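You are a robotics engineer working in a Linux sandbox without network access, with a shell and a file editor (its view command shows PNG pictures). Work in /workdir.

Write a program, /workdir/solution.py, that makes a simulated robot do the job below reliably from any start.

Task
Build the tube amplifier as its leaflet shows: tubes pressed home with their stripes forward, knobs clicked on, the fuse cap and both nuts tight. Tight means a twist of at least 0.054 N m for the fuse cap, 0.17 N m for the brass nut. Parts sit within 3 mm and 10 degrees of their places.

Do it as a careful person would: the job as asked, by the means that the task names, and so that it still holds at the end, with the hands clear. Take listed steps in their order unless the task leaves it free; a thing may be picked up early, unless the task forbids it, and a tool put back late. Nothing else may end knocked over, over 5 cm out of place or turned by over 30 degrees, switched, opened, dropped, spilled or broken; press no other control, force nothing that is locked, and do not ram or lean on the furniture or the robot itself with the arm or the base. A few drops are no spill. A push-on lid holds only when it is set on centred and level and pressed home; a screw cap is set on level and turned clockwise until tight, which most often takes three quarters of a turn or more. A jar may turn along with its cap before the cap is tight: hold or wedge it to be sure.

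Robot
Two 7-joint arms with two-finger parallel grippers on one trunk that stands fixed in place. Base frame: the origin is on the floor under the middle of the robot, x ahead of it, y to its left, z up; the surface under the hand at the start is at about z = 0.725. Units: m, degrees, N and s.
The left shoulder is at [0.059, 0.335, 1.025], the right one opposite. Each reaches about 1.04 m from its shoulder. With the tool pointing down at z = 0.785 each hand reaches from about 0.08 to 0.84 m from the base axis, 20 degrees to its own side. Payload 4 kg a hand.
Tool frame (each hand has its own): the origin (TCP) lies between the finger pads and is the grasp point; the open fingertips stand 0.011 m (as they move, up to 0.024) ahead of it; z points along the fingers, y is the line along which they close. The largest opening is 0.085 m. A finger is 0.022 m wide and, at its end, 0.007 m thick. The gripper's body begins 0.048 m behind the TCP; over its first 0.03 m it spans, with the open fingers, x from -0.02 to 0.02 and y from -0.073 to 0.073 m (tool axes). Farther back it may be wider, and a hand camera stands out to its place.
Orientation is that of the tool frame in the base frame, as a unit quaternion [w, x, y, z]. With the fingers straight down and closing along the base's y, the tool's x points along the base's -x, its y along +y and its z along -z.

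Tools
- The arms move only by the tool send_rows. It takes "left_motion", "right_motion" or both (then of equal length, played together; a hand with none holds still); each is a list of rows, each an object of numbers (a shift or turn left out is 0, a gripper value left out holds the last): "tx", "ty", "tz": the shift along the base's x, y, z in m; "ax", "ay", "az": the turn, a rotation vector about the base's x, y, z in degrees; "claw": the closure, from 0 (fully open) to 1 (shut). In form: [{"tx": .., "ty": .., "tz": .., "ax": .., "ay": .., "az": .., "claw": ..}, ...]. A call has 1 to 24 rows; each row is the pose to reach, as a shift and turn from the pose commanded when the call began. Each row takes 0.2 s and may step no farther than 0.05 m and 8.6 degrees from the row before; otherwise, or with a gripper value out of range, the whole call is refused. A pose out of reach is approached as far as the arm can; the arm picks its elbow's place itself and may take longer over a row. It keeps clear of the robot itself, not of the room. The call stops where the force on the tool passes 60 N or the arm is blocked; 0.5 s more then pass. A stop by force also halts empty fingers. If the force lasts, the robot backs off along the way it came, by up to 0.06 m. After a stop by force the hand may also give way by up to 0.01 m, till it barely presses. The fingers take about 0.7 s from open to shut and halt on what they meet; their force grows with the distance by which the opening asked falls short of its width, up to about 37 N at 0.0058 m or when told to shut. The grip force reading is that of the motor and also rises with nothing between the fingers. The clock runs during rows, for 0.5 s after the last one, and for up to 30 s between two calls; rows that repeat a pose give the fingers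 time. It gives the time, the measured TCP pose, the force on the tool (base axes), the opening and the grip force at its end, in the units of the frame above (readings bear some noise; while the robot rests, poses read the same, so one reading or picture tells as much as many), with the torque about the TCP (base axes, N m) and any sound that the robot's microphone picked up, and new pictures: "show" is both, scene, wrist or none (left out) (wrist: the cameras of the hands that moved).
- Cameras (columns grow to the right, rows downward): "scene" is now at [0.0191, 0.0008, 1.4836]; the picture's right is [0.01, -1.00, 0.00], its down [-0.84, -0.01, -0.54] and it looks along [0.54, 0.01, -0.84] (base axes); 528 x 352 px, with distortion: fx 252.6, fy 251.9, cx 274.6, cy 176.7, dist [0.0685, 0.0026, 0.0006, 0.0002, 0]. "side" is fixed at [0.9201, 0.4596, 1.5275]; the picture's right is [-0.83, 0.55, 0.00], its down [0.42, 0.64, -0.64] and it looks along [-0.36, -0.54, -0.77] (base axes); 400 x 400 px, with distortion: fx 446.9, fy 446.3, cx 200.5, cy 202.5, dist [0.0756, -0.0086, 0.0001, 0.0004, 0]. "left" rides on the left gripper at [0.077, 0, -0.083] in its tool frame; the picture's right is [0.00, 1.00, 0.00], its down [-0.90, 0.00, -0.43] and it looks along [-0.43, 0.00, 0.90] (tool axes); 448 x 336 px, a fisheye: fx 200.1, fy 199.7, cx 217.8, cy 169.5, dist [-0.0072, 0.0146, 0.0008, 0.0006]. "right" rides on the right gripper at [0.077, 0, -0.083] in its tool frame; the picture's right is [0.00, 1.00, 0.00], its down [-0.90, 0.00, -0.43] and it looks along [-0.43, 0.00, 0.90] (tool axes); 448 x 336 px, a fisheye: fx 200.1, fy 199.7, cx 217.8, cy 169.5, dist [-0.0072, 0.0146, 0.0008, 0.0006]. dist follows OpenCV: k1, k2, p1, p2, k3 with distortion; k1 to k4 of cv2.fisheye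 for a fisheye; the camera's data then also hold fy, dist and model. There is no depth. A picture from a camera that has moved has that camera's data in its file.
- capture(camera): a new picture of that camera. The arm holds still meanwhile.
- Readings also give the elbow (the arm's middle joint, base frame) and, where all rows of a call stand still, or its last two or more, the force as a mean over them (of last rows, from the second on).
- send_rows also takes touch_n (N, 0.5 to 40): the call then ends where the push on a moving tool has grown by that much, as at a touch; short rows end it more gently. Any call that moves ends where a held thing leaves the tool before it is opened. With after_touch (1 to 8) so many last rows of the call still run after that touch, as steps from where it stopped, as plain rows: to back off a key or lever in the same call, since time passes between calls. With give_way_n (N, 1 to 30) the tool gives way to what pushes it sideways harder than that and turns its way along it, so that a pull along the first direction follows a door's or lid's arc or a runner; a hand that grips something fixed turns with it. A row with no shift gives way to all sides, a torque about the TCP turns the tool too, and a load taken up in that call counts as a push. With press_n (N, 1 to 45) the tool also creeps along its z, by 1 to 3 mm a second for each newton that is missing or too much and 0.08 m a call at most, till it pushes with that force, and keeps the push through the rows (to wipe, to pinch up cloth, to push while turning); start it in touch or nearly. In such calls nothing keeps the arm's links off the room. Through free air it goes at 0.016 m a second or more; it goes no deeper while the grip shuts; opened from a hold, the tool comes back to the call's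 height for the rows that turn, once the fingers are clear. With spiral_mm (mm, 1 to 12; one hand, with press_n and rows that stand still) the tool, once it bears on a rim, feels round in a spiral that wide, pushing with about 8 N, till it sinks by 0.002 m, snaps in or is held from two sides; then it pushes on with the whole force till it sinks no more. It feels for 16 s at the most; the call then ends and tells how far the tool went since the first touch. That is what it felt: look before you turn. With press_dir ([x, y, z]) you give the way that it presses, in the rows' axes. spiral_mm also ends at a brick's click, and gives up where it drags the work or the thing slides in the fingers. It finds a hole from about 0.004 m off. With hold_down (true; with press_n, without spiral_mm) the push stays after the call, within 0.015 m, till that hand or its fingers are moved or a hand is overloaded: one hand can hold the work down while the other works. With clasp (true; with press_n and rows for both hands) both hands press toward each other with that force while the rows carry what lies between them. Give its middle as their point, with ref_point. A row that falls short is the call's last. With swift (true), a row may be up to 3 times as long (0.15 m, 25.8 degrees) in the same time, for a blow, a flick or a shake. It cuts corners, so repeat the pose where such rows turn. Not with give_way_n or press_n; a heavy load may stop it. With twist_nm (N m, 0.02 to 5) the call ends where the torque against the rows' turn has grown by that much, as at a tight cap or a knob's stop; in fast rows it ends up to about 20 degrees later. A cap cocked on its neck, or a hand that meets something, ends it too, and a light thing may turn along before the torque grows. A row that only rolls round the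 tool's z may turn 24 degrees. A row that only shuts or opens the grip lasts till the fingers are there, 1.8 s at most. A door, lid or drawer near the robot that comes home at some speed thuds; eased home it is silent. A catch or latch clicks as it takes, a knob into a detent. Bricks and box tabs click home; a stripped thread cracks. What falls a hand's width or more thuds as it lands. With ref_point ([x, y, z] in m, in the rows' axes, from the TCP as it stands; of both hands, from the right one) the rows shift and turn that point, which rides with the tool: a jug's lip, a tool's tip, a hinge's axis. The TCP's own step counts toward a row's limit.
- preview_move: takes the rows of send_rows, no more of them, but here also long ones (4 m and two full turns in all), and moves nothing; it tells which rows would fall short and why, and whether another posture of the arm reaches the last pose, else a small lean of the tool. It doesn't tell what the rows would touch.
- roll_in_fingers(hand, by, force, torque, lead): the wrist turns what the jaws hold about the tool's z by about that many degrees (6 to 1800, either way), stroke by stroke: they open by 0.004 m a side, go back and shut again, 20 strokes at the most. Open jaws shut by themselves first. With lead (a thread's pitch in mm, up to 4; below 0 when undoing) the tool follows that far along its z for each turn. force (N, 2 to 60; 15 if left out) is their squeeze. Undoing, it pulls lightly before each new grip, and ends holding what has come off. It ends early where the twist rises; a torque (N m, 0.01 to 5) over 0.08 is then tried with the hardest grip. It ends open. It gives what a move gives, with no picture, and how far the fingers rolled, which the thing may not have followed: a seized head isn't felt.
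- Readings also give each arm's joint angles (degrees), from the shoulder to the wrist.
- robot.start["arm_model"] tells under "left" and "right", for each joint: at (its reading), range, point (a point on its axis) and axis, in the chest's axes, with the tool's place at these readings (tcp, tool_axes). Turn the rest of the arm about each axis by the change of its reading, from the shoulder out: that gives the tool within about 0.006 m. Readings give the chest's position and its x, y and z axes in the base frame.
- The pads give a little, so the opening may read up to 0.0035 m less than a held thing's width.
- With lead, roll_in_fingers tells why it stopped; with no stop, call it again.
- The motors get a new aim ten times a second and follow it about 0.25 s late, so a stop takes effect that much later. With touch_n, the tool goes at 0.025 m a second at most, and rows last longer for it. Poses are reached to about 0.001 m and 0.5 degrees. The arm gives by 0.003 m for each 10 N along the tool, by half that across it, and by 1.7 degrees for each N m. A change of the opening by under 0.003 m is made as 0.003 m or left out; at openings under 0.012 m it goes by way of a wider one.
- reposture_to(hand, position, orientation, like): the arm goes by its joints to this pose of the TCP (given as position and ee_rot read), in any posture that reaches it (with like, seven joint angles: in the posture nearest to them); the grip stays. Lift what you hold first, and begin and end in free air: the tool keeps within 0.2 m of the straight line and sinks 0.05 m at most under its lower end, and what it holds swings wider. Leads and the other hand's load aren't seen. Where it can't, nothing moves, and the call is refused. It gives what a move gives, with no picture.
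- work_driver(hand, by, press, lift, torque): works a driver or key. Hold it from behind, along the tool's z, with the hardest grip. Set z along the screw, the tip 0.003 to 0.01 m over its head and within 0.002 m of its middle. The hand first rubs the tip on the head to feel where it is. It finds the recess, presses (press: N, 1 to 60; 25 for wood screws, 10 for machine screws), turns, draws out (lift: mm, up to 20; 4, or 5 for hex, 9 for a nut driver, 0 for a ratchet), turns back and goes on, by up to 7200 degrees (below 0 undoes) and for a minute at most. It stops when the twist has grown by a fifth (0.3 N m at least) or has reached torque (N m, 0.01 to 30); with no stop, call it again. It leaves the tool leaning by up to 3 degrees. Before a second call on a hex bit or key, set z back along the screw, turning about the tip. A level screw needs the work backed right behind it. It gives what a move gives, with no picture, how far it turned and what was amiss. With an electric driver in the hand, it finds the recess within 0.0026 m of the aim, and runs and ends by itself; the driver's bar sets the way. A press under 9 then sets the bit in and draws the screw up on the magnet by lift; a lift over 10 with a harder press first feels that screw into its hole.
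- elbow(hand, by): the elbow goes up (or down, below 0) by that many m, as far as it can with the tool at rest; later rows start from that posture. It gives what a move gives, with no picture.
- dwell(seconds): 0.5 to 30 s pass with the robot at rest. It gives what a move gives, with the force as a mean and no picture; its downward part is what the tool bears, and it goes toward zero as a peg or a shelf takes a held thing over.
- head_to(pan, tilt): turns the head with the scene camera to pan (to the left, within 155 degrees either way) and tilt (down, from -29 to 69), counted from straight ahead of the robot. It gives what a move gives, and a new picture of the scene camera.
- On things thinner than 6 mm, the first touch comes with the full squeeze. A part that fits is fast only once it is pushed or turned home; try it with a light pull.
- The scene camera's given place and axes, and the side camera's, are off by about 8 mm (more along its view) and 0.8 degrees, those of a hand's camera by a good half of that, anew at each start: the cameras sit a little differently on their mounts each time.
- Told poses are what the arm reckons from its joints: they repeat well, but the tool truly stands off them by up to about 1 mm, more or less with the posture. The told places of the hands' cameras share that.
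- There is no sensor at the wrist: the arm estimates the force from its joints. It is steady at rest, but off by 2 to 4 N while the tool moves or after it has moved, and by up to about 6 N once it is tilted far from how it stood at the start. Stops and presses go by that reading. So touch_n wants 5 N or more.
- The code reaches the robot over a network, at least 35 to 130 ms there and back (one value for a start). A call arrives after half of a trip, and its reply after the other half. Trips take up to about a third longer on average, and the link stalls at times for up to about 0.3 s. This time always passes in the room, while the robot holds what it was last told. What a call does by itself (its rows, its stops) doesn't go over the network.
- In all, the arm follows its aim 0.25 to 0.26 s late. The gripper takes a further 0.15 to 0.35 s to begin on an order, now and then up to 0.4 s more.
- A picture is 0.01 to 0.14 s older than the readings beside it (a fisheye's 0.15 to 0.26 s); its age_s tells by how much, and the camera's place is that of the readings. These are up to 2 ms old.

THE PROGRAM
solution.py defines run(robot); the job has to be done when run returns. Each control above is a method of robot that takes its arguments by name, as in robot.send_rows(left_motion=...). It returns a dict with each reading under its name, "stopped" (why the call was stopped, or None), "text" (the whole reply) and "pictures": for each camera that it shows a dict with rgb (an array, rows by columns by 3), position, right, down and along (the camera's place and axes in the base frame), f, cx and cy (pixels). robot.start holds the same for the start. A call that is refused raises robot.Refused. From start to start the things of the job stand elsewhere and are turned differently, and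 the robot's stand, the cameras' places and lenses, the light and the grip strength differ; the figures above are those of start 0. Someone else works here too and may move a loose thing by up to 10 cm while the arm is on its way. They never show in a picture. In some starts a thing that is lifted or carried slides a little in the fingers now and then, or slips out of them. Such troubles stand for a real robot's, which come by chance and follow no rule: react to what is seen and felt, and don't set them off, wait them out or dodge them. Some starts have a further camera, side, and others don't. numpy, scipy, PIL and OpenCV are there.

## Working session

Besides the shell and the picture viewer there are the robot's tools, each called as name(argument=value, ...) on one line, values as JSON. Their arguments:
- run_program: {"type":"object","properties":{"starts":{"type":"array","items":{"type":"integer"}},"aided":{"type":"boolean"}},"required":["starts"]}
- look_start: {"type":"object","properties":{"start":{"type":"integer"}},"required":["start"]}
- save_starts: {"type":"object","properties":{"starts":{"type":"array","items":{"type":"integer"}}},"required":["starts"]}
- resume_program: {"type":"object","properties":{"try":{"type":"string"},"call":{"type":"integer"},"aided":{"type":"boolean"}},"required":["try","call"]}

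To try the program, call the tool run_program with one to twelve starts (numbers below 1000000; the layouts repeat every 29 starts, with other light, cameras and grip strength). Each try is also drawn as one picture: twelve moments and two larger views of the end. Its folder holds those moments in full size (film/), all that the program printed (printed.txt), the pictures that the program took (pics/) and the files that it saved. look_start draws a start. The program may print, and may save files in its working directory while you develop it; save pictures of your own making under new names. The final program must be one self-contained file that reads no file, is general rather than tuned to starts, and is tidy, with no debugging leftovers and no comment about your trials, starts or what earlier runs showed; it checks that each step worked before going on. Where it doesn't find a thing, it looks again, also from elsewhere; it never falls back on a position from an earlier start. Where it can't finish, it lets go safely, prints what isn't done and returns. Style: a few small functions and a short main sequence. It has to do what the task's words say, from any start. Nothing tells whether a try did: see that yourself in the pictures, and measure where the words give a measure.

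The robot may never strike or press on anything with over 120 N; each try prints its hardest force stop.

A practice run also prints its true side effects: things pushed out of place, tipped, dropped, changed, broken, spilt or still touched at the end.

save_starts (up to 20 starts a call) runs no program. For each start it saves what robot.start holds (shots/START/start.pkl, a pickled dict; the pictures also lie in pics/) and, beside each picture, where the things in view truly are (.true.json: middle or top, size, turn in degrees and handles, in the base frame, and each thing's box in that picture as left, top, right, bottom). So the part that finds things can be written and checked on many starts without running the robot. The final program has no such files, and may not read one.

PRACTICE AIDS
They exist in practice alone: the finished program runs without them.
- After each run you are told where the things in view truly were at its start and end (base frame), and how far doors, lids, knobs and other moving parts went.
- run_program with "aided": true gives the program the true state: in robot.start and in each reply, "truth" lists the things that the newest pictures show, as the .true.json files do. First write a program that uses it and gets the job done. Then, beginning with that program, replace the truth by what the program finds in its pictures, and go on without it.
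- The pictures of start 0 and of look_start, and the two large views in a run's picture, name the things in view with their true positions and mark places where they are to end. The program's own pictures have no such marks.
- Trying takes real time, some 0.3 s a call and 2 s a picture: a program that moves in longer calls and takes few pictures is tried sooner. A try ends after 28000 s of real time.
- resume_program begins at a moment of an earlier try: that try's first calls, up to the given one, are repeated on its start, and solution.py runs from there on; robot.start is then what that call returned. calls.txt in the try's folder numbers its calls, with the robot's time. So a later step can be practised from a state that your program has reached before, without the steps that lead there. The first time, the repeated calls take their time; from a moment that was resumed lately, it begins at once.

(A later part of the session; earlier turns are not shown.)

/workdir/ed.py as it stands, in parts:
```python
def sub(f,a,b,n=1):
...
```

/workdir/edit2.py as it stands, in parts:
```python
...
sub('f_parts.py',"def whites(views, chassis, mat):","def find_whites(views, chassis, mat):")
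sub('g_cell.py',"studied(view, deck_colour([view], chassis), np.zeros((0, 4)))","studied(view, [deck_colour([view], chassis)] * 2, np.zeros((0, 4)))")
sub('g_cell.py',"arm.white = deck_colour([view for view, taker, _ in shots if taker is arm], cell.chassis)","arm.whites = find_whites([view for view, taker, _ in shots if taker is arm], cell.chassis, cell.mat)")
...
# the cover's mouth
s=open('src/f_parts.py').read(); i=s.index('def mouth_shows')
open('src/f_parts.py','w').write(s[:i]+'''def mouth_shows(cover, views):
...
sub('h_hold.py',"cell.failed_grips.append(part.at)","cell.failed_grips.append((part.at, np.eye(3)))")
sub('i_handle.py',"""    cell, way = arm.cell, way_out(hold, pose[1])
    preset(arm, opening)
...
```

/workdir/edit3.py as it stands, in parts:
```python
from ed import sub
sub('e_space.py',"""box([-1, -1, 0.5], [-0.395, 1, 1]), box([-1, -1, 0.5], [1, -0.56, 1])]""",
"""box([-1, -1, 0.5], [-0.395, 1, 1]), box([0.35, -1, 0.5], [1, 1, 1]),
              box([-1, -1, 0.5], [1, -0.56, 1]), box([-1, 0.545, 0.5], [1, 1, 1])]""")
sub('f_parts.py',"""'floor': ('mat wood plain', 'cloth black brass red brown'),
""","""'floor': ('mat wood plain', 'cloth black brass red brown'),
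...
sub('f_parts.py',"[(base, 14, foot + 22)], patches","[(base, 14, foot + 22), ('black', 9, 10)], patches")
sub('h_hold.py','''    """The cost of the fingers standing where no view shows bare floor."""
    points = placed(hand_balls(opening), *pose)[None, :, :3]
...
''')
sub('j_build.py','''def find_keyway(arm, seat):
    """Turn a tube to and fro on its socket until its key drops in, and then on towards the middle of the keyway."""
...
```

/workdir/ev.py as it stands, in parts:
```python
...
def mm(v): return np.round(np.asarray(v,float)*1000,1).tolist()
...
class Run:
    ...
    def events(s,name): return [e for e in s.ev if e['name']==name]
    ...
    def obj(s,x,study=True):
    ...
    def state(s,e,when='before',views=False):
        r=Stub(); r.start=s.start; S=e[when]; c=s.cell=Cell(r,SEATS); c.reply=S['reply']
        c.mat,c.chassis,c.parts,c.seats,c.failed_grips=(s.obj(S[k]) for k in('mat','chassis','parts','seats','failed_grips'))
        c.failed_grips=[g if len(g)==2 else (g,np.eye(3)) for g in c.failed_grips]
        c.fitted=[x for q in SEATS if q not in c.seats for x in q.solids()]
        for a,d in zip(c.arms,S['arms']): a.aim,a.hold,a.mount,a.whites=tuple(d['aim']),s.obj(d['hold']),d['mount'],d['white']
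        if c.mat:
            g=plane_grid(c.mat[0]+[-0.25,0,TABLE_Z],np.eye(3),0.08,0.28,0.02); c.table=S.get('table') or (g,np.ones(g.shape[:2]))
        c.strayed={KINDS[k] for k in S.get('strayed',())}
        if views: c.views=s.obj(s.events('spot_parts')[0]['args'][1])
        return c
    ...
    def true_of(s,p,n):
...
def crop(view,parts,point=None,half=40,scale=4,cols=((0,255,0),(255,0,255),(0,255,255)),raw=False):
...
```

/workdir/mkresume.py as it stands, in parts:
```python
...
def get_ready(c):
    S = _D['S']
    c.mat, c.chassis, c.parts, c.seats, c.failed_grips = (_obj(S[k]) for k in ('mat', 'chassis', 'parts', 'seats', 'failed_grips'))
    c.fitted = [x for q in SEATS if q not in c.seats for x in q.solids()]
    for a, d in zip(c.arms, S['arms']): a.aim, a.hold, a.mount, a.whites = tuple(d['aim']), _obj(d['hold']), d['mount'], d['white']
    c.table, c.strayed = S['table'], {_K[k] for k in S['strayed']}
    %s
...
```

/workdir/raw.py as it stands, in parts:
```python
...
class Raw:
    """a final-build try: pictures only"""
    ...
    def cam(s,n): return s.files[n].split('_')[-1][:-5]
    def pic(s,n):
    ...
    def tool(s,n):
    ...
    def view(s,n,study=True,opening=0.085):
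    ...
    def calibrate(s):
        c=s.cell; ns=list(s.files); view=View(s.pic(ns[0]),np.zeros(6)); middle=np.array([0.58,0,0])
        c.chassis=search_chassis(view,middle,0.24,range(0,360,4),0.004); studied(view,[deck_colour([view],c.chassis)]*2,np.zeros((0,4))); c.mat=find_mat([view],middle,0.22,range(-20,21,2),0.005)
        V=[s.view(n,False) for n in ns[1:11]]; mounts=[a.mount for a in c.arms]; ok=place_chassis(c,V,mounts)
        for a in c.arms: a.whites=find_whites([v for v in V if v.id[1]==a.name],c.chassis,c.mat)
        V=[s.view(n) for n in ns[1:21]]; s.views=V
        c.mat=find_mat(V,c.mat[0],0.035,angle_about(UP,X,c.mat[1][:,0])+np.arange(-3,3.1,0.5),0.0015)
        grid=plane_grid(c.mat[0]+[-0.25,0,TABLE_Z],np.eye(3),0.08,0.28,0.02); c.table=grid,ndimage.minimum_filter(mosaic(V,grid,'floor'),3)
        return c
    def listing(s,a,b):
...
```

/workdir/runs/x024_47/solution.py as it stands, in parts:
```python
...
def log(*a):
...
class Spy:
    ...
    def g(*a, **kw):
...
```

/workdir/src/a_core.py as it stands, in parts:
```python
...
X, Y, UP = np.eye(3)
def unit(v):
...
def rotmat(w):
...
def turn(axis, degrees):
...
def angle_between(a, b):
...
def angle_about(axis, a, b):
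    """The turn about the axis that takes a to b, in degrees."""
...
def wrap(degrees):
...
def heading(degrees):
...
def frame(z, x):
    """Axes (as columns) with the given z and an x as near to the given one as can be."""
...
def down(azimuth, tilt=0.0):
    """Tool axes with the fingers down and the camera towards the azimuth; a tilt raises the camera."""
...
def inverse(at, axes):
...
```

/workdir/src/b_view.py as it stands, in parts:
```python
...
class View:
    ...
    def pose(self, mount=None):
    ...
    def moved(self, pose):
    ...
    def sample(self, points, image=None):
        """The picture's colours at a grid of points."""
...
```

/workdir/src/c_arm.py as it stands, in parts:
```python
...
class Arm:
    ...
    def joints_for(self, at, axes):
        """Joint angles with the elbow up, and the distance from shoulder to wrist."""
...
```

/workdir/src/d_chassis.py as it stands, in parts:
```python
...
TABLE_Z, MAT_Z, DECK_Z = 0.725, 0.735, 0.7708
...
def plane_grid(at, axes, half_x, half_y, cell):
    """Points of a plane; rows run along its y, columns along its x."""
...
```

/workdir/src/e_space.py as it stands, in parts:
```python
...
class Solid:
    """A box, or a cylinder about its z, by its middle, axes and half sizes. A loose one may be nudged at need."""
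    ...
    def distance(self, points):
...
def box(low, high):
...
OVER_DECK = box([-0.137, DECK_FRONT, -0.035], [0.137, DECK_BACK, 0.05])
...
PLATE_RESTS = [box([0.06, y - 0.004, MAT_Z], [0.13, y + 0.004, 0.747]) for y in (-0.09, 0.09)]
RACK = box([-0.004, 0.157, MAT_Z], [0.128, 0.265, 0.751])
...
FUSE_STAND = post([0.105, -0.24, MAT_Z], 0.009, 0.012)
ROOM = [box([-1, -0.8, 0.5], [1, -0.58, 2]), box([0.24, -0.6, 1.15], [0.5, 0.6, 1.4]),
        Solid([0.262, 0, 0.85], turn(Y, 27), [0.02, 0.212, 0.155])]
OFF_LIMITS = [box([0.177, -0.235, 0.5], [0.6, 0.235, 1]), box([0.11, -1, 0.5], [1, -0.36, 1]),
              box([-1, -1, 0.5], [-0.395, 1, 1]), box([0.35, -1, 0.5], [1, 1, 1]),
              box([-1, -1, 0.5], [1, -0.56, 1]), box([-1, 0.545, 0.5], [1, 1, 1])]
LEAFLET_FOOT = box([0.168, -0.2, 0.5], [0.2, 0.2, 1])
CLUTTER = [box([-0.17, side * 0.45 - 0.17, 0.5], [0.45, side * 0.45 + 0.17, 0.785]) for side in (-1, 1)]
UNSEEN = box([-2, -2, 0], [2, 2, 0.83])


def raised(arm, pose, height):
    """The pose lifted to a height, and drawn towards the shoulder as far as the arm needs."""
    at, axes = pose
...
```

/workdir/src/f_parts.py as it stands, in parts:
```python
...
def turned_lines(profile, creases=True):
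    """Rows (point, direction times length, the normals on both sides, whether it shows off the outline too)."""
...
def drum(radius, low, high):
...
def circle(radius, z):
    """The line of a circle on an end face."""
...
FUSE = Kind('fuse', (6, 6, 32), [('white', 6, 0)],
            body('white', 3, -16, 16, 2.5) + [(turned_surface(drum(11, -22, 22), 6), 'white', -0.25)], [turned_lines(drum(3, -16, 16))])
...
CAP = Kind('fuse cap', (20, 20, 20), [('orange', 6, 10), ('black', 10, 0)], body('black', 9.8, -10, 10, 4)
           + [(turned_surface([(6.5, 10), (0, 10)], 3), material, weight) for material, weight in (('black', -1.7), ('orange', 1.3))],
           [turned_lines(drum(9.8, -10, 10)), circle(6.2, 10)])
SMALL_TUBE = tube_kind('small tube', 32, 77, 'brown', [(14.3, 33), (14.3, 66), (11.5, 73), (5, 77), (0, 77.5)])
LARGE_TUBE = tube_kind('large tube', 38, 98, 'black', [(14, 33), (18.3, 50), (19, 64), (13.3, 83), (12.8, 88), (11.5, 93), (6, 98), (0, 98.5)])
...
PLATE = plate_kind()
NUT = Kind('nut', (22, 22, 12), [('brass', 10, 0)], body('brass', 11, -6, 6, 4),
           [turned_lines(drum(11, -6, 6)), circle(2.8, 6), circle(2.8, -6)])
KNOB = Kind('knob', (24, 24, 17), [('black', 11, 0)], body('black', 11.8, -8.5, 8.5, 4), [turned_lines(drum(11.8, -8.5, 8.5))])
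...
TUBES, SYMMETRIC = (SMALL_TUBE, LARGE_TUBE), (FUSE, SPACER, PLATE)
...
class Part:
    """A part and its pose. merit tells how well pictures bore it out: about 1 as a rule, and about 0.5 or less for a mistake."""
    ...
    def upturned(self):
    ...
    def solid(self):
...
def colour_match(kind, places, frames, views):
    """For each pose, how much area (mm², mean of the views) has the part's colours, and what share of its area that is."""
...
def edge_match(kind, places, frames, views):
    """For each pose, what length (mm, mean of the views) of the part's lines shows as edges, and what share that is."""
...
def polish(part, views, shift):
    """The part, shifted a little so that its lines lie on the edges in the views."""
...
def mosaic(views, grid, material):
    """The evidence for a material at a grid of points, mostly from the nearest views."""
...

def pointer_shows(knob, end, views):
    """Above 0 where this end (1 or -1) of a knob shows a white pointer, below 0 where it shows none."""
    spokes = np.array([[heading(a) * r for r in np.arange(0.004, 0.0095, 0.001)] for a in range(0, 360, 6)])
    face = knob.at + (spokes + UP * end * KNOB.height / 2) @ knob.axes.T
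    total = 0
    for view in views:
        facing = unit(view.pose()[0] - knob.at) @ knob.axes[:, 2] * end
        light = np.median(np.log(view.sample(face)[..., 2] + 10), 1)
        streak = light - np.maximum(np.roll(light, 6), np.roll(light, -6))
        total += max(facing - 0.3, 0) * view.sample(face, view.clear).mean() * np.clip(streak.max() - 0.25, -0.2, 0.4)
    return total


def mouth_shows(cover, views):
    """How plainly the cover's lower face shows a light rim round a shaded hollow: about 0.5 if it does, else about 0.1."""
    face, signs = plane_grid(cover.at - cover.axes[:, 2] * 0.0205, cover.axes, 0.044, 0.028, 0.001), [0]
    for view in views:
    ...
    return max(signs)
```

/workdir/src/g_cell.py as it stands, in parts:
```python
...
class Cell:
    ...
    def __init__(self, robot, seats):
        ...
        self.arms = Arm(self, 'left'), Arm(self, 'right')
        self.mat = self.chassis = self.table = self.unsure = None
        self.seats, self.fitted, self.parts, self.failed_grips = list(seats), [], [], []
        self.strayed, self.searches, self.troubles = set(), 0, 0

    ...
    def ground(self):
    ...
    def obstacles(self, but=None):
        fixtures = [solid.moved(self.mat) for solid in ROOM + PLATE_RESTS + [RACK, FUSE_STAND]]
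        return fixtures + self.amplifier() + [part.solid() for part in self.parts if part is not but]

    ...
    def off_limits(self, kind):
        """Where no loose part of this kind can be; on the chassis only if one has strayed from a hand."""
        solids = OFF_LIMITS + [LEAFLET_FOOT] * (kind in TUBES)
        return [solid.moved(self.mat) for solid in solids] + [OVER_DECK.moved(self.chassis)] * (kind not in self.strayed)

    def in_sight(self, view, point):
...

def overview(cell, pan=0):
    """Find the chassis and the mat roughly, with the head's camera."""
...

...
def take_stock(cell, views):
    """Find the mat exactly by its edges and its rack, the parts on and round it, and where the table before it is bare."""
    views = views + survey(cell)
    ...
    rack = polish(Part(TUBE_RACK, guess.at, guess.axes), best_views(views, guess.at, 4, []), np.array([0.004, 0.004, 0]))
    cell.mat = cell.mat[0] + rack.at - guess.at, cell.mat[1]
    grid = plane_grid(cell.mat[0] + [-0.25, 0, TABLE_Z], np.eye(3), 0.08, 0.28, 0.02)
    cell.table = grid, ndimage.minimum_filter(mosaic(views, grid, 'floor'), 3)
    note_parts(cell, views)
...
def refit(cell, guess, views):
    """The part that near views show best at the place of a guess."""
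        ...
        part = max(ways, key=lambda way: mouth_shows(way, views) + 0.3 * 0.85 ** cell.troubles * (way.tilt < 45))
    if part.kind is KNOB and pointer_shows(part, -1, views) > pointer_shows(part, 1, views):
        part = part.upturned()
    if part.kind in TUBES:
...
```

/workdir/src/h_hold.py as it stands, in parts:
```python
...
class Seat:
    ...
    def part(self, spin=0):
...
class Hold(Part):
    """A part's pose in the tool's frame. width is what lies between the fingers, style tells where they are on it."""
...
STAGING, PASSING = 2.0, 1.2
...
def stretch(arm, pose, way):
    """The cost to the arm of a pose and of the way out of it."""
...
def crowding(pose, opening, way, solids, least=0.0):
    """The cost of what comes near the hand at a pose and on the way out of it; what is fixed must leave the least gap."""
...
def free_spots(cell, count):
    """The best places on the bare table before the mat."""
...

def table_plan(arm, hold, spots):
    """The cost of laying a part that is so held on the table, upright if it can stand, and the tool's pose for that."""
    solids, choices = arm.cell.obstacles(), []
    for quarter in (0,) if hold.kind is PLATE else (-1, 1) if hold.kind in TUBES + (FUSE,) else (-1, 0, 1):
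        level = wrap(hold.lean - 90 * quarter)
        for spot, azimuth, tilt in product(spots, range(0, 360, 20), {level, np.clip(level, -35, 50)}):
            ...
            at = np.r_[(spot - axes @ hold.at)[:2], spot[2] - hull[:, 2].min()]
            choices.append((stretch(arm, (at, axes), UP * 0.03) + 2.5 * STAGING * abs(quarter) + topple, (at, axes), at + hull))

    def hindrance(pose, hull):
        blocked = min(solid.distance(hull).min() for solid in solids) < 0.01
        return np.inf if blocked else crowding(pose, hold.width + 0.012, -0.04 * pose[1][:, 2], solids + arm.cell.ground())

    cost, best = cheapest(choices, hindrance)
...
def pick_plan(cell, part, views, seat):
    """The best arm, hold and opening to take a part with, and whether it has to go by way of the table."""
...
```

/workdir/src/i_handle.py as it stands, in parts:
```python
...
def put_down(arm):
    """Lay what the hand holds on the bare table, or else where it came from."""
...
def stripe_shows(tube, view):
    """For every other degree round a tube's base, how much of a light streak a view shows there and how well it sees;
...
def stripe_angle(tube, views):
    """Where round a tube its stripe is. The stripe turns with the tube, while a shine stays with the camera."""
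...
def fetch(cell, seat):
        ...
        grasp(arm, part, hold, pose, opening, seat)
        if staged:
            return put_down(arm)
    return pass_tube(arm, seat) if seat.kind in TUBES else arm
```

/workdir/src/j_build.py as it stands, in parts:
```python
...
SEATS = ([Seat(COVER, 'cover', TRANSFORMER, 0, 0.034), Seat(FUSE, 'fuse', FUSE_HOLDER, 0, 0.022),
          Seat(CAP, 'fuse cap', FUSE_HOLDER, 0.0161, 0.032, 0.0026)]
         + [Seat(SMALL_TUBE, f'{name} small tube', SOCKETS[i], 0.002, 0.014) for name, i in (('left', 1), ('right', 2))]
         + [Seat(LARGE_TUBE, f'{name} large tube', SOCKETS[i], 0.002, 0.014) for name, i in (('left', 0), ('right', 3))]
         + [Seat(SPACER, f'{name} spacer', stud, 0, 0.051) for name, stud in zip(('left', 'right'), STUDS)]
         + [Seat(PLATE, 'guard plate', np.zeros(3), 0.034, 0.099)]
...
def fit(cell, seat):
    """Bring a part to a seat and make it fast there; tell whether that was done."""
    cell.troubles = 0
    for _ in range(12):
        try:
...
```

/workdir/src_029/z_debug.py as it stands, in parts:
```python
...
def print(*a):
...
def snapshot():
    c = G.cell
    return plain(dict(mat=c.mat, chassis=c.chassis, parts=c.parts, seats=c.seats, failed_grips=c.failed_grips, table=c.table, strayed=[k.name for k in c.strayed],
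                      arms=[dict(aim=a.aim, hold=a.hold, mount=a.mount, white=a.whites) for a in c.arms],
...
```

```bash
cd /workdir && cat > t46.py <<'EOF'
from raw import *
from scipy.optimize import minimize
rows=[]; keep=[]
for st,a,b,kind,seat,true in ((227,425,443,SMALL_TUBE,3,-9),(227,544,562,SMALL_TUBE,4,-5),(211,770,789,LARGE_TUBE,6,-7)):
    r=Raw(30,st); c=r.calibrate(); ns=[n for n in r.files if a<=n<=b]; allns=list(r.files); n0=allns[allns.index(a)-1]; nh=allns[allns.index(b)+1]
    arm=r.arm(nh); T=r.tool(nh); S=SEATS[seat]; p=S.part().moved(c.chassis); p.at=p.at+UP*(S.drop+0.015); h=p.moved(inverse(*T)); hold=Hold(kind,h.at,h.axes,0.03,'top')
    P=r.tool(n0); at0,ax0=P[0]+0.08*P[1][:,2],P[1]; print(st,r.cam(n0),arm.name,'hold',mm(h.at),round(hold.lean,1))
    V=[r.view(n,opening=0.055) for n in ns]
    def views(x):
        at,axes=at0+x[:3]/1000,rotmat(ax0@np.r_[x[3:5],0]/57)@ax0; roll=arm.side*arm.joints_for(at,axes)[0][6]
        return [v.moved(inverse(at,axes@turn(UP,w-roll))) for v,w in zip(V,np.arange(-150,151,50)*(-1 if roll>0 else 1))]
    def f(x):
        W=views(x); return -(edge_match(kind,h.at[None],h.axes[None],W)[0][0]/50+colour_match(kind,h.at[None],h.axes[None],W)[0][0]/2500)
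    rng=np.random.default_rng(0); x=np.zeros(5); best=f(x)
    for s in np.repeat([3,2,1,0.5,0.25],120):
        y=x+rng.normal(size=5)*s; k=f(y)
        if k<best: x,best=y,k
    W=views(x); print(' x',x.round(1),best,'stripe err vs belief',wrap(stripe_angle(hold,W)+90),'true',true)
    ims=[]
    for v in W:
        q=polish(hold,[v],0.0008); s,sight,front=stripe_shows(q,v); s=ndimage.gaussian_filter1d(s,1,mode='wrap')*(sight>0.02); i=s.argmax()
        print('   shift',mm((q.at-hold.at)@v.pose()[1])[0:2],'front',wrap(2*front+90),'peak',wrap(2*i+90),round(s[i],2),round(sight[i],2))
        ims.append(crop(v,[q],point=q.at-q.axes[:,2]*0.012,half=32,scale=3))
    rows.append(np.hstack(ims)); keep.append((kind.name,h.at,h.axes,[(st,n,w.told_at,w.told_axes,w.mount) for n,w in zip(ns,W)],true))
Image.fromarray(np.vstack(rows)).save('v/a.png'); pickle.dump(keep,open('t46.pkl','wb'))
EOF
python t46.py
```

```text
227 left left hold [-0.3, -0.2, 29.9] 7.6
 x [-3.2 -0.8 -7.2 -0.2  7.5] -2.750011343148033 stripe err vs belief 0 true -9
   shift [0.3, -0.5] front 174 peak -178 0.0 0.3
   shift [1.2, 0.0] front -138 peak 178 0.0 0.2
   shift [0.4, 0.8] front -90 peak -114 0.0 0.3
   shift [-0.1, 0.7] front -42 peak 6 0.16 0.13
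   shift [-0.2, -0.1] front 6 peak 0 0.35 0.3
   shift [-0.4, 0.2] front 58 peak 32 0.01 0.28
   shift [-0.0, -1.0] front 110 peak 146 0.0 0.2
227 left left hold [2.3, 0.0, 32.8] 9.7
 x [-4.2  0.  -8.1 -0.9  7.7] -2.6052413689597325 stripe err vs belief -14 true -5
   shift [-0.1, -0.5] front 176 peak -162 0.0 0.3
   shift [0.4, 0.3] front -136 peak -162 0.0 0.3
   shift [0.3, 0.1] front -90 peak -118 0.0 0.3
   shift [-0.6, 0.8] front -44 peak -2 0.18 0.23
   shift [0.4, 0.6] front 4 peak -14 0.34 0.3
   shift [0.1, -0.7] front 56 peak 20 0.0 0.16
   shift [-0.3, -0.7] front 114 peak 112 0.0 0.3
211 right right hold [0.7, -0.3, 23.9] -3.2
 x [-2.6 -4.  -6.   0.4 -3.5] -2.661915220256894 stripe err vs belief 4 true -7
   shift [-1.4, 0.2] front 50 peak -8 0.03 0.03
   shift [-1.6, -0.6] front 98 peak 90 0.0 0.3
   shift [0.3, -0.4] front 148 peak 170 0.01 0.3
   shift [0.8, 0.5] front -164 peak 90 0.0 0.0
   shift [1.3, 0.1] front -114 peak 90 0.0 0.0
   shift [-0.1, 0.6] front -62 peak -40 0.0 0.3
   shift [-1.4, 0.8] front -10 peak 4 0.38 0.3
```

View /workdir/v/a.png

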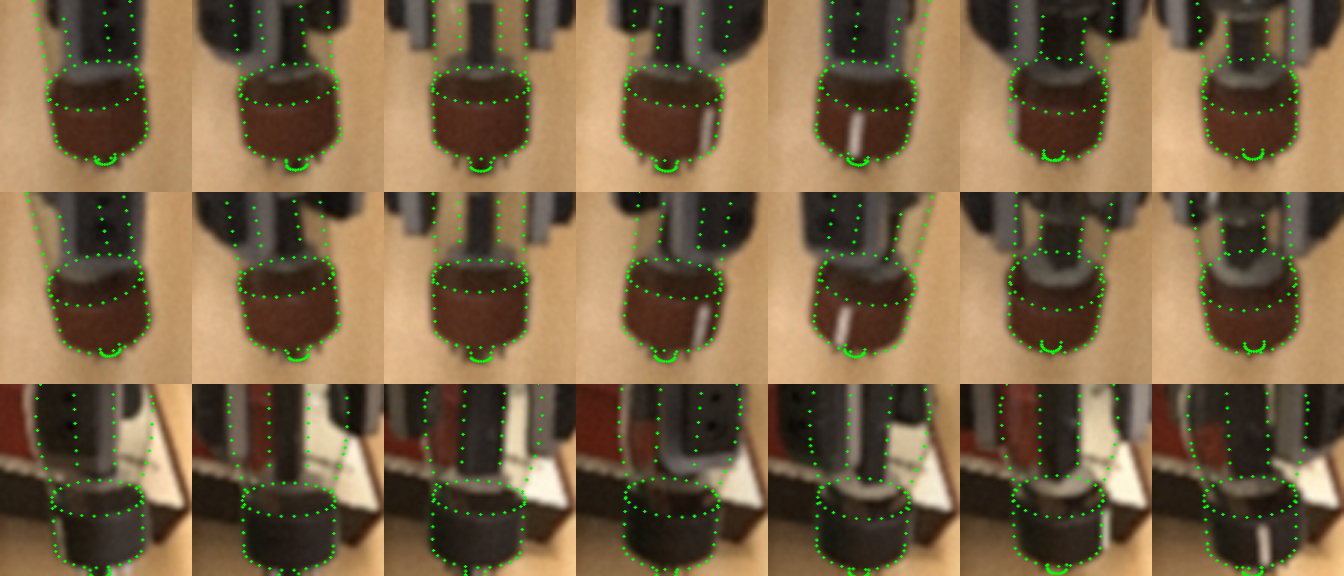

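```bash
cd /workdir && cat > t47.py <<'EOF'
from raw import *
from multiprocessing import Pool
def prof(c,V):
    L=ROOM[2].moved(c.mat); g=plane_grid(L.at-0.115*L.axes[:,2]-0.012*L.axes[:,0],L.axes[:,1:],0.36,0.02,0.004)
    out=[]
    for m in ('white','plainish'):
        if m=='white': im=mosaic(V,g,'white').mean(0)
        else: continue
        sc=np.convolve(im,np.r_[[-1]*8,[1]*8,[0.15]*89,[1]*8,[-1]*8],'same'); out.append(round((g[0,sc.argmax()]-L.at)@L.axes[:,1]*1000)); out.append(round(sc.max(),1))
    return out,im
def f(d):
    if d.startswith('runs/030'):
        r=Raw(30,int(d.split('start')[1])); c=r.calibrate(); V=r.views
    else:
        r=Run('/workdir/'+d); e=r.events('spot_parts')[0]; c=r.state(e); V=r.obj(e['args'][1])
    return int(d.split('start')[1]),prof(c,V)
ds={}
for d in sorted(glob.glob('runs/02[678]_start*')+glob.glob('runs/030*')): ds[int(d.split('start')[1])%29]=d
with Pool(2) as p: R=p.map(f,[ds[k] for k in sorted(ds)])
print([(s%29,*o[0]) for s,o in R])
Image.fromarray(cv2.resize(np.uint8(np.clip(127+127*np.array([o[1] for s,o in R]),0,255)),None,fx=5,fy=12,interpolation=0)).save('v/a.png')
EOF
time python t47.py
```

```text
[(0, 0, np.float64(30.8)), (1, 12, np.float64(23.7)), (2, -4, np.float64(30.3)), (3, -16, np.float64(25.1)), (4, 8, np.float64(25.7)), (5, 24, np.float64(28.6)), (6, 0, np.float64(29.0)), (7, -4, np.float64(25.6)), (8, -8, np.float64(30.6)), (9, -8, np.float64(29.5)), (10, 52, np.float64(24.3)), (11, -28, np.float64(32.5)), (12, 4, np.float64(31.0)), (13, 32, np.float64(26.6)), (14, -20, np.float64(35.4)), (15, 4, np.float64(32.4)), (16, 36, np.float64(27.8)), (17, 24, np.float64(29.9)), (18, 12, np.float64(32.5)), (19, -20, np.float64(36.1)), (20, 0, np.float64(29.6)), (21, 0, np.float64(31.6)), (22, 0, np.float64(26.6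)), (23, -4, np.float64(28.0)), (24, 0, np.float64(28.8)), (25, 0, np.float64(28.9)), (26, 12, np.float64(30.7)), (27, 0, np.float64(30.5)), (28, -8, np.float64(26.4))]
real	1m41.345s
user	3m9.873s
sys	0m4.135s
```

View /workdir/v/a.png

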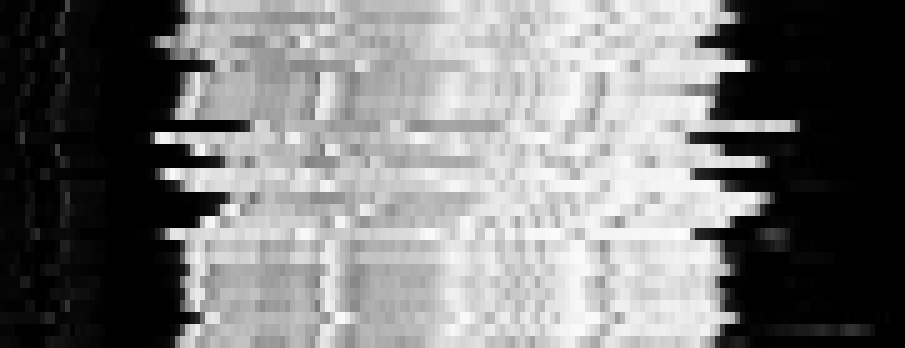

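```bash
cd /workdir && cat > p1.py <<'EOF'
from ed import sub
sub('e_space.py',"""ROOM = [box([-1, -0.8, 0.5], [1, -0.58, 2]), box([0.24, -0.6, 1.15], [0.5, 0.6, 1.4]),
        Solid([0.262, 0, 0.85], turn(Y, 27), [0.02, 0.212, 0.155])]
OFF_LIMITS = [box([0.177, -0.235, 0.5], [0.6, 0.235, 1]), box([0.11, -1, 0.5], [1, -0.36, 1]),
              box([-1, -1, 0.5], [-0.395, 1, 1]), box([0.35, -1, 0.5], [1, 1, 1]),
              box([-1, -1, 0.5], [1, -0.56, 1]), box([-1, 0.545, 0.5], [1, 1, 1])]
LEAFLET_FOOT = box([0.168, -0.2, 0.5], [0.2, 0.2, 1])
""","""ROOM = [box([-1, -0.8, 0.5], [1, -0.58, 2]), box([0.24, -0.6, 1.15], [0.5, 0.6, 1.4])]
OFF_LIMITS = [box([0.165, -1, 0.5], [1, -0.4, 1]), box([-1, -1, 0.5], [-0.395, 1, 1]), box([0.35, -1, 0.5], [1, 1, 1]),
              box([-1, -1, 0.5], [1, -0.56, 1]), box([-1, 0.545, 0.5], [1, 1, 1])]
BY_THE_TRAY = box([0.11, -1, 0.5], [1, -0.36, 1])
""")
sub('e_space.py',"""UNSEEN = box([-2, -2, 0], [2, 2, 0.83])
""","""UNSEEN = box([-2, -2, 0], [2, 2, 0.83])
# The leaflet's frame is the mat's, shifted to the left or right.
LEAFLET = Solid([0.262, 0, 0.85], turn(Y, 27), [0.02, 0.215, 0.155])
BEHIND_LEAFLET, LEAFLET_FOOT = box([0.177, -0.225, 0.5], [0.6, 0.225, 1]), box([0.168, -0.2, 0.5], [0.2, 0.2, 1])
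""")
sub('g_cell.py',"self.mat = self.chassis = self.table = self.unsure = None","self.mat = self.leaflet = self.chassis = self.table = self.unsure = None")
sub('g_cell.py',"self.strayed, self.searches, self.troubles = set(), 0, 0","self.strayed, self.searches, self.troubles, self.stagings = set(), 0, 0, 0")
sub('g_cell.py',"""ROOM + PLATE_RESTS + [RACK, FUSE_STAND]]
""","""ROOM + PLATE_RESTS + [RACK, FUSE_STAND]] + [LEAFLET.moved(self.leaflet or self.mat)]
""")
sub('g_cell.py',"""        solids = OFF_LIMITS + [LEAFLET_FOOT] * (kind in TUBES)
        return [solid.moved(self.mat) for solid in solids] + [OVER_DECK.moved(self.chassis)] * (kind not in self.strayed)
""","""        return ([solid.moved(self.mat) for solid in OFF_LIMITS + [BY_THE_TRAY] * (self.searches < 2)]
                + [solid.moved(self.leaflet) for solid in [BEHIND_LEAFLET] + [LEAFLET_FOOT] * (kind in TUBES)]
                + [OVER_DECK.moved(self.chassis)] * (kind not in self.strayed))
""")
sub('g_cell.py','''def overview(cell, pan=0):''','''def find_leaflet(views, mat):
    """The leaflet's frame, by the white band that its lower part makes."""
    guess = LEAFLET.moved(mat)
    grid = plane_grid(guess.at - guess.axes @ [0.012, 0, 0.115], guess.axes[:, 1:], 0.36, 0.02, 0.004)
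    band = np.repeat([-1, 1, 0.15, 1, -1], [8, 8, 89, 8, 8])
    middle = grid[0, np.convolve(mosaic(views, grid, 'white').mean(0), band, 'same').argmax()]
    return mat[0] + mat[1][:, 1] * ((middle - guess.at) @ mat[1][:, 1]), mat[1]


def overview(cell, pan=0):''')
sub('g_cell.py',"""    cell.mat = cell.mat[0] + rack.at - guess.at, cell.mat[1]
""","""    cell.mat = cell.mat[0] + rack.at - guess.at, cell.mat[1]
    cell.leaflet = find_leaflet(views, cell.mat)
""")
sub('g_cell.py','"""Find the mat exactly by its edges and its rack, the parts on and round it, and where the table before it is bare."""','"""Find the mat exactly by its edges and its rack, then the leaflet, the bare table and the parts."""')
sub('h_hold.py','''def table_plan(arm, hold, spots):
    """The cost of laying a part that is so held on the table, upright if it can stand, and the tool's pose for that."""
    solids, choices = arm.cell.obstacles(), []
    for quarter in (0,) if hold.kind is PLATE else (-1, 1) if hold.kind in TUBES + (FUSE,) else (-1, 0, 1):
''','''def righting(cell, part, solids):
    """The cost of the grip, from the side of its top, by which a lying part can be stood up."""
    axes = down(angle_about(UP, X, part.axes[:, 2]), -45)
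    pose = part.at - 0.025 * axes[:, 2], axes
    return min(stretch(arm, pose, UP * 0.03) for arm in cell.arms) + crowding(pose, part.kind.width + 0.02, -0.04 * axes[:, 2], solids)


def table_plan(arm, hold, spots):
    """The cost of laying a part that is so held on the table, upright if it can stand, and the tool's pose for that.
    After several such moves for one seat, chance has a say."""
    cell, stands = arm.cell, hold.kind not in TUBES + (FUSE,)
    solids, choices = cell.obstacles(), []
    for quarter in (0,) if hold.kind is PLATE else (-1, 0, 1) if stands else (-1, 1):
''')
sub('h_hold.py','''            choices.append((stretch(arm, (at, axes), UP * 0.03) + 2.5 * STAGING * abs(quarter) + topple, (at, axes), at + hull))

    def hindrance(pose, hull):
        blocked = min(solid.distance(hull).min() for solid in solids) < 0.01
        return np.inf if blocked else crowding(pose, hold.width + 0.012, -0.04 * pose[1][:, 2], solids + arm.cell.ground())
''','''            cost = stretch(arm, (at, axes), UP * 0.03) + 2.5 * STAGING * abs(quarter) + topple
            choices.append((cost + max(cell.stagings - 3, 0) * cell.random.random(), (at, axes), at + hull, quarter))

    def hindrance(pose, hull, quarter):
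        if min(solid.distance(hull).min() for solid in solids) < 0.01:
            return np.inf
        later = min(righting(cell, hold.moved(pose), solids), 10) if quarter and stands else 0
        return later + crowding(pose, hold.width + 0.012, -0.04 * pose[1][:, 2], solids + cell.ground())
''')
sub('i_handle.py',"""        if staged:
            return put_down(arm)
""","""        if staged:
            cell.stagings += 1
            return put_down(arm)
""")
sub('j_build.py',"""    cell.troubles = 0
    for _ in range(12):""","""    cell.troubles = cell.stagings = 0
    for _ in range(20):""")
EOF
python p1.py && python names.py && sed -i 's/^        c.strayed={KINDS/        c.leaflet=S.get("leaflet") or c.mat\n        c.strayed={KINDS/' ev.py && sed -i 's/return plain(dict(mat=c.mat,/return plain(dict(leaflet=c.leaflet, mat=c.mat,/' src/z_debug.py && sed -i 's/^        return c$/        c.leaflet=find_leaflet(V,c.mat); return c/' raw.py && sed -i "s/    c.table, c.strayed = /    c.leaflet = S.get('leaflet') or c.mat\n    c.table, c.strayed = /" mkresume.py && cat > t48.py <<'EOF'
from raw import *
def chain(c,p,V,seat):
  for k in range(5):
    c.parts=[q for q in c.parts if q.kind is not p.kind]+[p]; t0=time.time()
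    arm,h,pose,op,st=pick_plan(c,p,V,seat); print(' pick',arm.name,round(h.lean),'tool tilt',round(angle_between(pose[1][:,2],-UP)),op,st,round(time.time()-t0))
    if not st: break
    cost,pose=table_plan(arm,h,free_spots(c,2)); p=h.moved(pose); print('   laid',round(cost,1),mm(p.at),round(p.tilt),round(angle_between(pose[1][:,2],-UP)))
    z=p.axes[:,2]; K=p.kind
    if abs(z[2])>0.48: p=Part(K,np.r_[p.at[:2],TABLE_Z+K.height/2],frame(UP*np.sign(z[2]),X),1)
    else: p=Part(K,np.r_[p.at[:2],TABLE_Z+K.width/2],frame(z*[1,1,0],UP),1)
if __name__=='__main__':
    r=Raw(30,203); c=r.calibrate(); c.seats=SEATS[11:]; c.fitted=[x for q in SEATS[:11] for x in q.solids()]; c.parts=[]
    V=[r.view(n) for n in (970,973,976)]; p=refit(c,Part(NUT,np.array([0.804,-0.262,0.737]),np.eye(3),2),V); print(mm(p.at),p.tilt); chain(c,p,V+r.views,c.seats[0])
    V=[r.view(n) for n in (1020,1023,1027)]; p=refit(c,Part(NUT,np.array([0.409,-0.002,0.737]),np.eye(3),2),V)
    p=p if p.axes[0,2]>0 else p.upturned(); print(mm(p.at),p.axes[:,2]); chain(c,p,V,c.seats[0])
    r=Raw(30,213); c=r.calibrate(); c.seats=SEATS[11:]; c.fitted=[x for q in SEATS[:11] for x in q.solids()]; c.parts=[]
    V=[r.view(n) for n in (1247,1251,1256)]; p=refit(c,Part(NUT,np.array([0.81,-0.148,0.731]),np.eye(3),1),V); print(mm(p.at),p.tilt,p.merit,[round(s.distance(p.at),3) for s in c.off_limits(NUT)]); chain(c,p,V,c.seats[0])
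    r.listing(140,470)
EOF
python t48.py
```

```text
unused ['run']
[803.7, -259.9, 736.9] 37.5045044414908
 pick right 60 tool tilt 27 0.042499999999999996 True 9
   laid 6.4 [408.0, 3.0, 736.0] 90 30
 pick right -30 tool tilt 60 0.042499999999999996 True 36
   laid 0.6 [408.0, -117.0, 731.0] 0 30
 pick right 0 tool tilt 0 0.042499999999999996 False 8
[408.8, -1.2, 737.1] [ 0.9999 -0.008  -0.0108]
 pick left 80 tool tilt 11 0.042499999999999996 True 35
   laid 6.0 [408.0, 123.0, 735.9] 90 10
 pick right -40 tool tilt 50 0.042499999999999996 True 36
   laid 1.4 [408.0, 3.0, 731.0] 0 40
 pick right 0 tool tilt 0 0.042499999999999996 False 5
[809.3, -148.3, 729.8] 0.9915110102352507 0.9607872644665095 [np.float64(0.197), np.float64(0.594), np.float64(0.151), np.float64(0.357), np.float64(0.748), np.float64(0.157), np.float64(0.03), np.float64(0.183)]
 pick right 20 tool tilt 20 0.042499999999999996 False 3
149 r [711.0, -188.7] 0.18 | 154 r [719.6, -191.8] 0.18 | 158 r [712.0, -176.7] 0.18 | 163 r [710.4, -186.8] 0.19 | 171 r [624.1, -38.7] 0.22 | 186 r [742.3, -246.8] 0.18 | 190 r [741.6, -249.2] 0.18 | 196 r [742.0, -242.8] 0.18 | 202 r [739.6, -259.4] 0.15 | 218 l [378.7, 13.7] 0.16 | 221 l [376.2, 13.4] 0.15 | 226 l [381.9, 13.6] 0.15 | 234 r [352.5, 12.7] 0.14 | 248 l [358.6, 113.7] 0.16 | 253 l [360.0, 115.7] 0.16 | 257 l [359.3, 112.5] 0.16 | 262 r [352.3, 115.4] 0.15 | 270 r [612.4, -10.1] 0.21 | 294 l [379.8, 13.5] 0.16 | 297 l [379.3, 13.6] 0.16 | 301 l [380.6, 14.1] 0.16 | 306 r [390.0, 21.0] 0.15 | 313 r [612.5, -8.3] 0.21 | 338 l [380.1, 13.4] 0.16 | 341 l [380.0, 12.0] 0.16 | 345 l [381.8, 14.6] 0.16 | 351 r [372.6, 18.2] 0.16 | 358 r [612.6, -8.7] 0.21 | 382 l [379.2, 14.4] 0.16 | 385 l [378.2, 12.2] 0.16 | 389 l [380.5, 14.8] 0.16 | 395 r [387.6, 23.3] 0.15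 | 402 r [612.6, -8.7] 0.21 | 424 l [379.7, 13.6] 0.16 | 428 l [379.0, 11.7] 0.16 | 433 l [381.6, 14.7] 0.16 | 438 r [388.9, 20.4] 0.15 | 444 r [612.5, -8.8] 0.21 | 467 l [379.1, 14.2] 0.16 | 470 l [378.2, 12.5] 0.16 | 
```

```bash
cd /workdir && cat > t49.py <<'EOF'
from raw import *
r=Raw(30,213); c=r.calibrate(); c.seats=SEATS[2:]; c.fitted=[x for q in SEATS[:2] for x in q.solids()]; c.parts=[]; ims=[]
r.listing(470,640)
for tri,at in (((186,190,196),[0.743,-0.244]),((218,221,226),[0.379,0.013]),((248,253,257),[0.359,0.114]),((294,297,301),[0.379,0.013]),((338,341,345),[0.379,0.013]),((382,385,389),[0.379,0.013])):
    V=[r.view(n) for n in tri]; p=refit(c,Part(CAP,np.r_[at,0.735],np.eye(3),2),V); print(tri,p.kind.name,mm(p.at),round(p.tilt),round(p.merit,2)); ims+=[crop(v,[p],half=25,scale=4,raw=True) for v in V]
H=[cv2.resize(r.pic(n)['rgb'][150:300,143:293],(200,200),interpolation=cv2.INTER_CUBIC) for n in (171,270,313,358,402,444)]
Image.fromarray(np.vstack([np.hstack(ims[i:i+6]) for i in (0,6,12)]+[np.hstack(H)])).save('v/a.png')
EOF
python t49.py
```

```text
470 l [378.2, 12.5] 0.16 | 474 l [381.0, 14.0] 0.16 | 479 r [386.5, 19.6] 0.15 | 485 r [612.2, -8.5] 0.21 | 510 l [379.3, 14.1] 0.16 | 513 l [380.4, 13.0] 0.16 | 518 l [380.0, 13.0] 0.16 | 523 r [372.7, 17.4] 0.15 | 530 r [599.2, -25.6] 0.21 | 553 r [608.0, -12.3] 0.22 | 557 r [582.1, 8.6] 0.23 | 561 r [636.4, -62.9] 0.23 | 564 r [621.7, -25.1] 0.2 | 567 r [606.8, 2.5] 0.21 | 571 r [637.9, -51.2] 0.21 | 580 l [647.5, -17.2] 0.21 | 594 l [379.4, 13.2] 0.16 | 597 l [379.6, 14.1] 0.16 | 602 l [379.8, 12.5] 0.16 | 606 l [376.4, -8.0] 0.14 | 621 l [379.9, 13.0] 0.16 | 624 l [380.0, 12.4] 0.16 | 629 l [380.4, 14.0] 0.16 | 634 r [374.3, 22.6] 0.15 | 
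(186, 190, 196) fuse cap [742.5, -244.8, 733.8] 89 0.99
(218, 221, 226) fuse cap [378.9, 14.0, 734.2] 91 1.05
(248, 253, 257) fuse cap [361.8, 113.1, 734.7] 0 0.96
(294, 297, 301) fuse cap [381.5, 15.0, 734.7] 0 0.95
(338, 341, 345) fuse cap [381.9, 13.9, 734.9] 179 1.11
(382, 385, 389) fuse cap [380.9, 15.5, 734.7] 1 0.97
```

View /workdir/v/a.png

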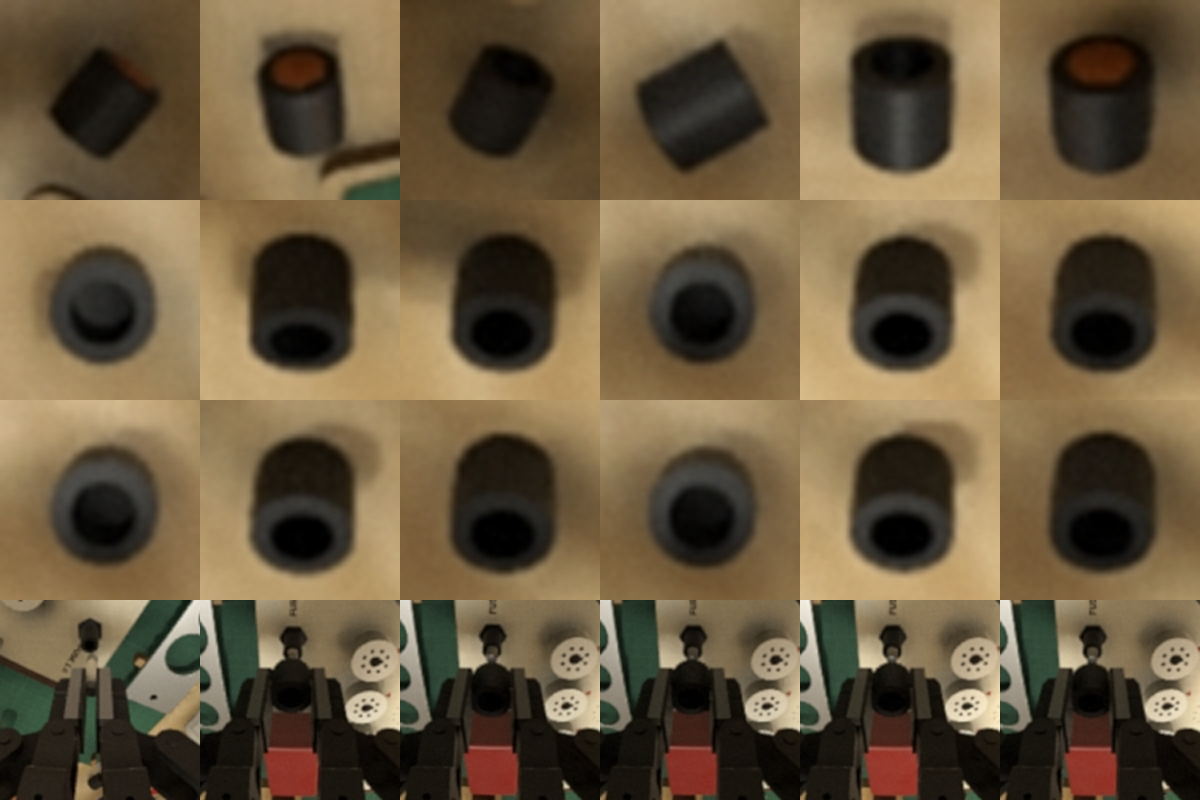

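```bash
cd /workdir && cat > p1.py <<'EOF'
from ed import sub
s=open('src/f_parts.py').read(); a=s.index('def pointer_shows'); b=s.index('def mouth_shows')
s=s[:a]+'''def top_shows(part, views):
    """Above 0 where a knob's top shows its white pointer or a cap's its orange spot, below 0 where it shows none."""
    radii = np.arange(0.004, 0.0095, 0.001) if part.kind is KNOB else np.arange(0.001, 0.005, 0.001)
    spokes = np.array([[heading(a) * r for r in radii] for a in range(0, 360, 6)])
    face, total = part.at + (spokes + UP * part.kind.height / 2) @ part.axes.T, 0
    for view in views:
        facing, logs = unit(view.pose()[0] - part.at) @ part.axes[:, 2], np.log(view.sample(face) + 10)
        light = np.median(logs[..., 2], 1)
        streak = light - np.maximum(np.roll(light, 6), np.roll(light, -6))
        sign = streak.max() - 0.25 if part.kind is KNOB else np.mean(logs[..., 0] - logs[..., 2]) - 0.6
        total += max(facing - 0.3, 0) * view.sample(face, view.clear).mean() * np.clip(sign, -0.2, 0.4)
    return total


'''+s[b:]
open('src/f_parts.py','w').write(s)
sub('g_cell.py',"""    if part.kind is KNOB and pointer_shows(part, -1, views) > pointer_shows(part, 1, views):
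""","""    if part.kind in (KNOB, CAP) and top_shows(part.upturned(), views) > top_shows(part, views):
""")
sub('f_parts.py',"[turned_lines(drum(9.8, -10, 10)), circle(6.2, 10)])","[turned_lines(drum(9.8, -10, 10)), circle(6.2, 10), circle(6.2, -10)])")
EOF
python p1.py && cat > t50.py <<'EOF'
from raw import *
from multiprocessing import Pool
def signs(p,V):
    o=[]
    for q in (p,p.upturned()):
        face=q.at+(np.array([[heading(a)*r for r in np.arange(0.001,0.005,0.001)] for a in range(0,360,6)])+UP*0.01)@q.axes.T
        o.append([round(float(np.mean(np.log(v.sample(face)+10)@[1,0,-1])),2) for v in V if unit(v.pose()[0]-q.at)@q.axes[:,2]>0.4])
    return o
def f(d):
    r=Run('/workdir/'+d); out=[]
    for e in r.events('refit'):
        if 'result' in e and e['result'][1]=='fuse cap' and e['result'][4]>0.55:
            c=r.state(e); _,g,V=r.obj(e['args']); p=refit(c,g,V); t=r.true_of(p,e['n'])
            if t and np.linalg.norm(t['centre']-p.at)<0.02: out.append('%s %s t%d/%d m%.2f/%.2f %s'%(d[5:].replace('start',''),p.kind.name[-3:],p.tilt,t['tilt'],p.merit,e['result'][4],signs(p,V)))
    return out
r=Raw(30,213); c=r.calibrate(); c.seats=SEATS[2:]; c.fitted=[x for q in SEATS[:2] for x in q.solids()]; c.parts=[]
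for tri,at in (((186,190,196),[0.743,-0.244]),((218,221,226),[0.379,0.013]),((248,253,257),[0.359,0.114]),((294,297,301),[0.379,0.013]),((382,385,389),[0.379,0.013])):
    V=[r.view(n) for n in tri]; p=refit(c,Part(CAP,np.r_[at,0.735],np.eye(3),2),V); print(tri,p.kind.name,round(p.tilt),round(p.merit,2),signs(p,V))
with Pool(2) as P:
    for o in P.map(f,sorted(glob.glob('runs/02[78]_start*'))):
        for l in o: print(l)
EOF
time python t50.py
```

```text
(186, 190, 196) fuse cap 89 1.0 [[1.54], [0.15]]
(218, 221, 226) fuse cap 88 1.1 [[1.58], [0.1]]
(248, 253, 257) fuse cap 179 1.13 [[], [0.05, 0.07, 0.04]]
(294, 297, 301) fuse cap 179 1.1 [[], [0.08, 0.06, 0.04]]
(382, 385, 389) fuse cap 179 1.13 [[], [0.1, 0.02, 0.04]]
027_101 cap t0/0 m1.08/1.08 [[1.1, 1.14, 1.29], []]
027_102 cap t0/0 m1.03/1.03 [[1.3, 1.29, 1.37], []]
027_104 cap t0/0 m0.99/0.99 [[1.28, 1.15, 1.4], []]
027_107 cap t87/88 m0.93/0.94 [[1.51], [0.1]]
027_107 cap t0/0 m1.09/1.09 [[1.2, 1.4, 1.35], []]
027_110 cap t0/0 m0.92/0.92 [[1.37, 1.22, 1.56], []]
027_112 cap t0/0 m0.99/0.99 [[1.24, 1.23, 1.55], []]
027_116 cap t0/0 m1.05/1.05 [[1.43, 1.22, 1.49], []]
027_119 cap t0/0 m1.07/1.07 [[1.16, 1.28, 1.42], []]
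027_33 cap t90/90 m1.01/1.01 [[1.5], [0.28]]
027_33 cap t0/0 m1.00/1.04 [[0.91, 1.36, 0.79], []]
027_47 cap t0/0 m0.99/0.99 [[1.21, 1.23, 1.36], []]
027_56 cap t0/0 m0.93/0.93 [[1.37, 1.11, 1.56], []]
027_57 cap t0/0 m1.01/1.01 [[1.27, 1.06, 1.35], []]
028_120 cap t88/90 m1.07/1.08 [[1.4], [0.12]]
028_120 cap t86/87 m1.16/1.17 [[1.53], [0.1]]
028_120 cap t0/0 m1.11/1.11 [[1.12, 1.33, 1.17], []]
028_121 cap t0/0 m0.97/0.97 [[1.47, 1.25, 1.55], []]
028_122 cap t1/0 m0.97/0.97 [[1.19, 1.14, 1.34], []]
028_123 cap t1/0 m0.93/0.93 [[1.19, 1.19, 1.28], []]
028_124 cap t89/88 m1.04/1.04 [[], [0.07]]
028_124 cap t90/88 m1.17/1.16 [[1.37], [0.1]]
028_124 cap t89/88 m1.17/1.17 [[1.46], []]
028_124 cap t1/0 m1.12/1.12 [[1.18, 1.39, 1.36], []]
028_125 cap t1/0 m0.99/0.99 [[1.47, 1.3, 1.52], []]
028_127 cap t0/0 m0.94/0.94 [[1.43, 1.44, 1.24], []]
028_128 cap t1/0 m1.08/1.08 [[1.16, 1.16, 1.5], []]
028_129 cap t0/0 m0.98/0.98 [[1.64, 1.18, 1.53], []]
028_132 cap t1/0 m1.06/1.06 [[1.26, 1.31, 1.58], []]
028_135 cap t0/0 m0.95/0.95 [[1.29, 1.27, 1.46], []]
028_137 cap t90/87 m0.99/1.04 [[1.41], [0.46]]
028_137 cap t89/89 m1.15/1.16 [[1.49], [0.26]]
028_137 cap t0/0 m1.08/1.08 [[1.21, 1.41, 1.42], []]
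real	0m59.266s
user	1m25.132s
sys	0m2.571s
```

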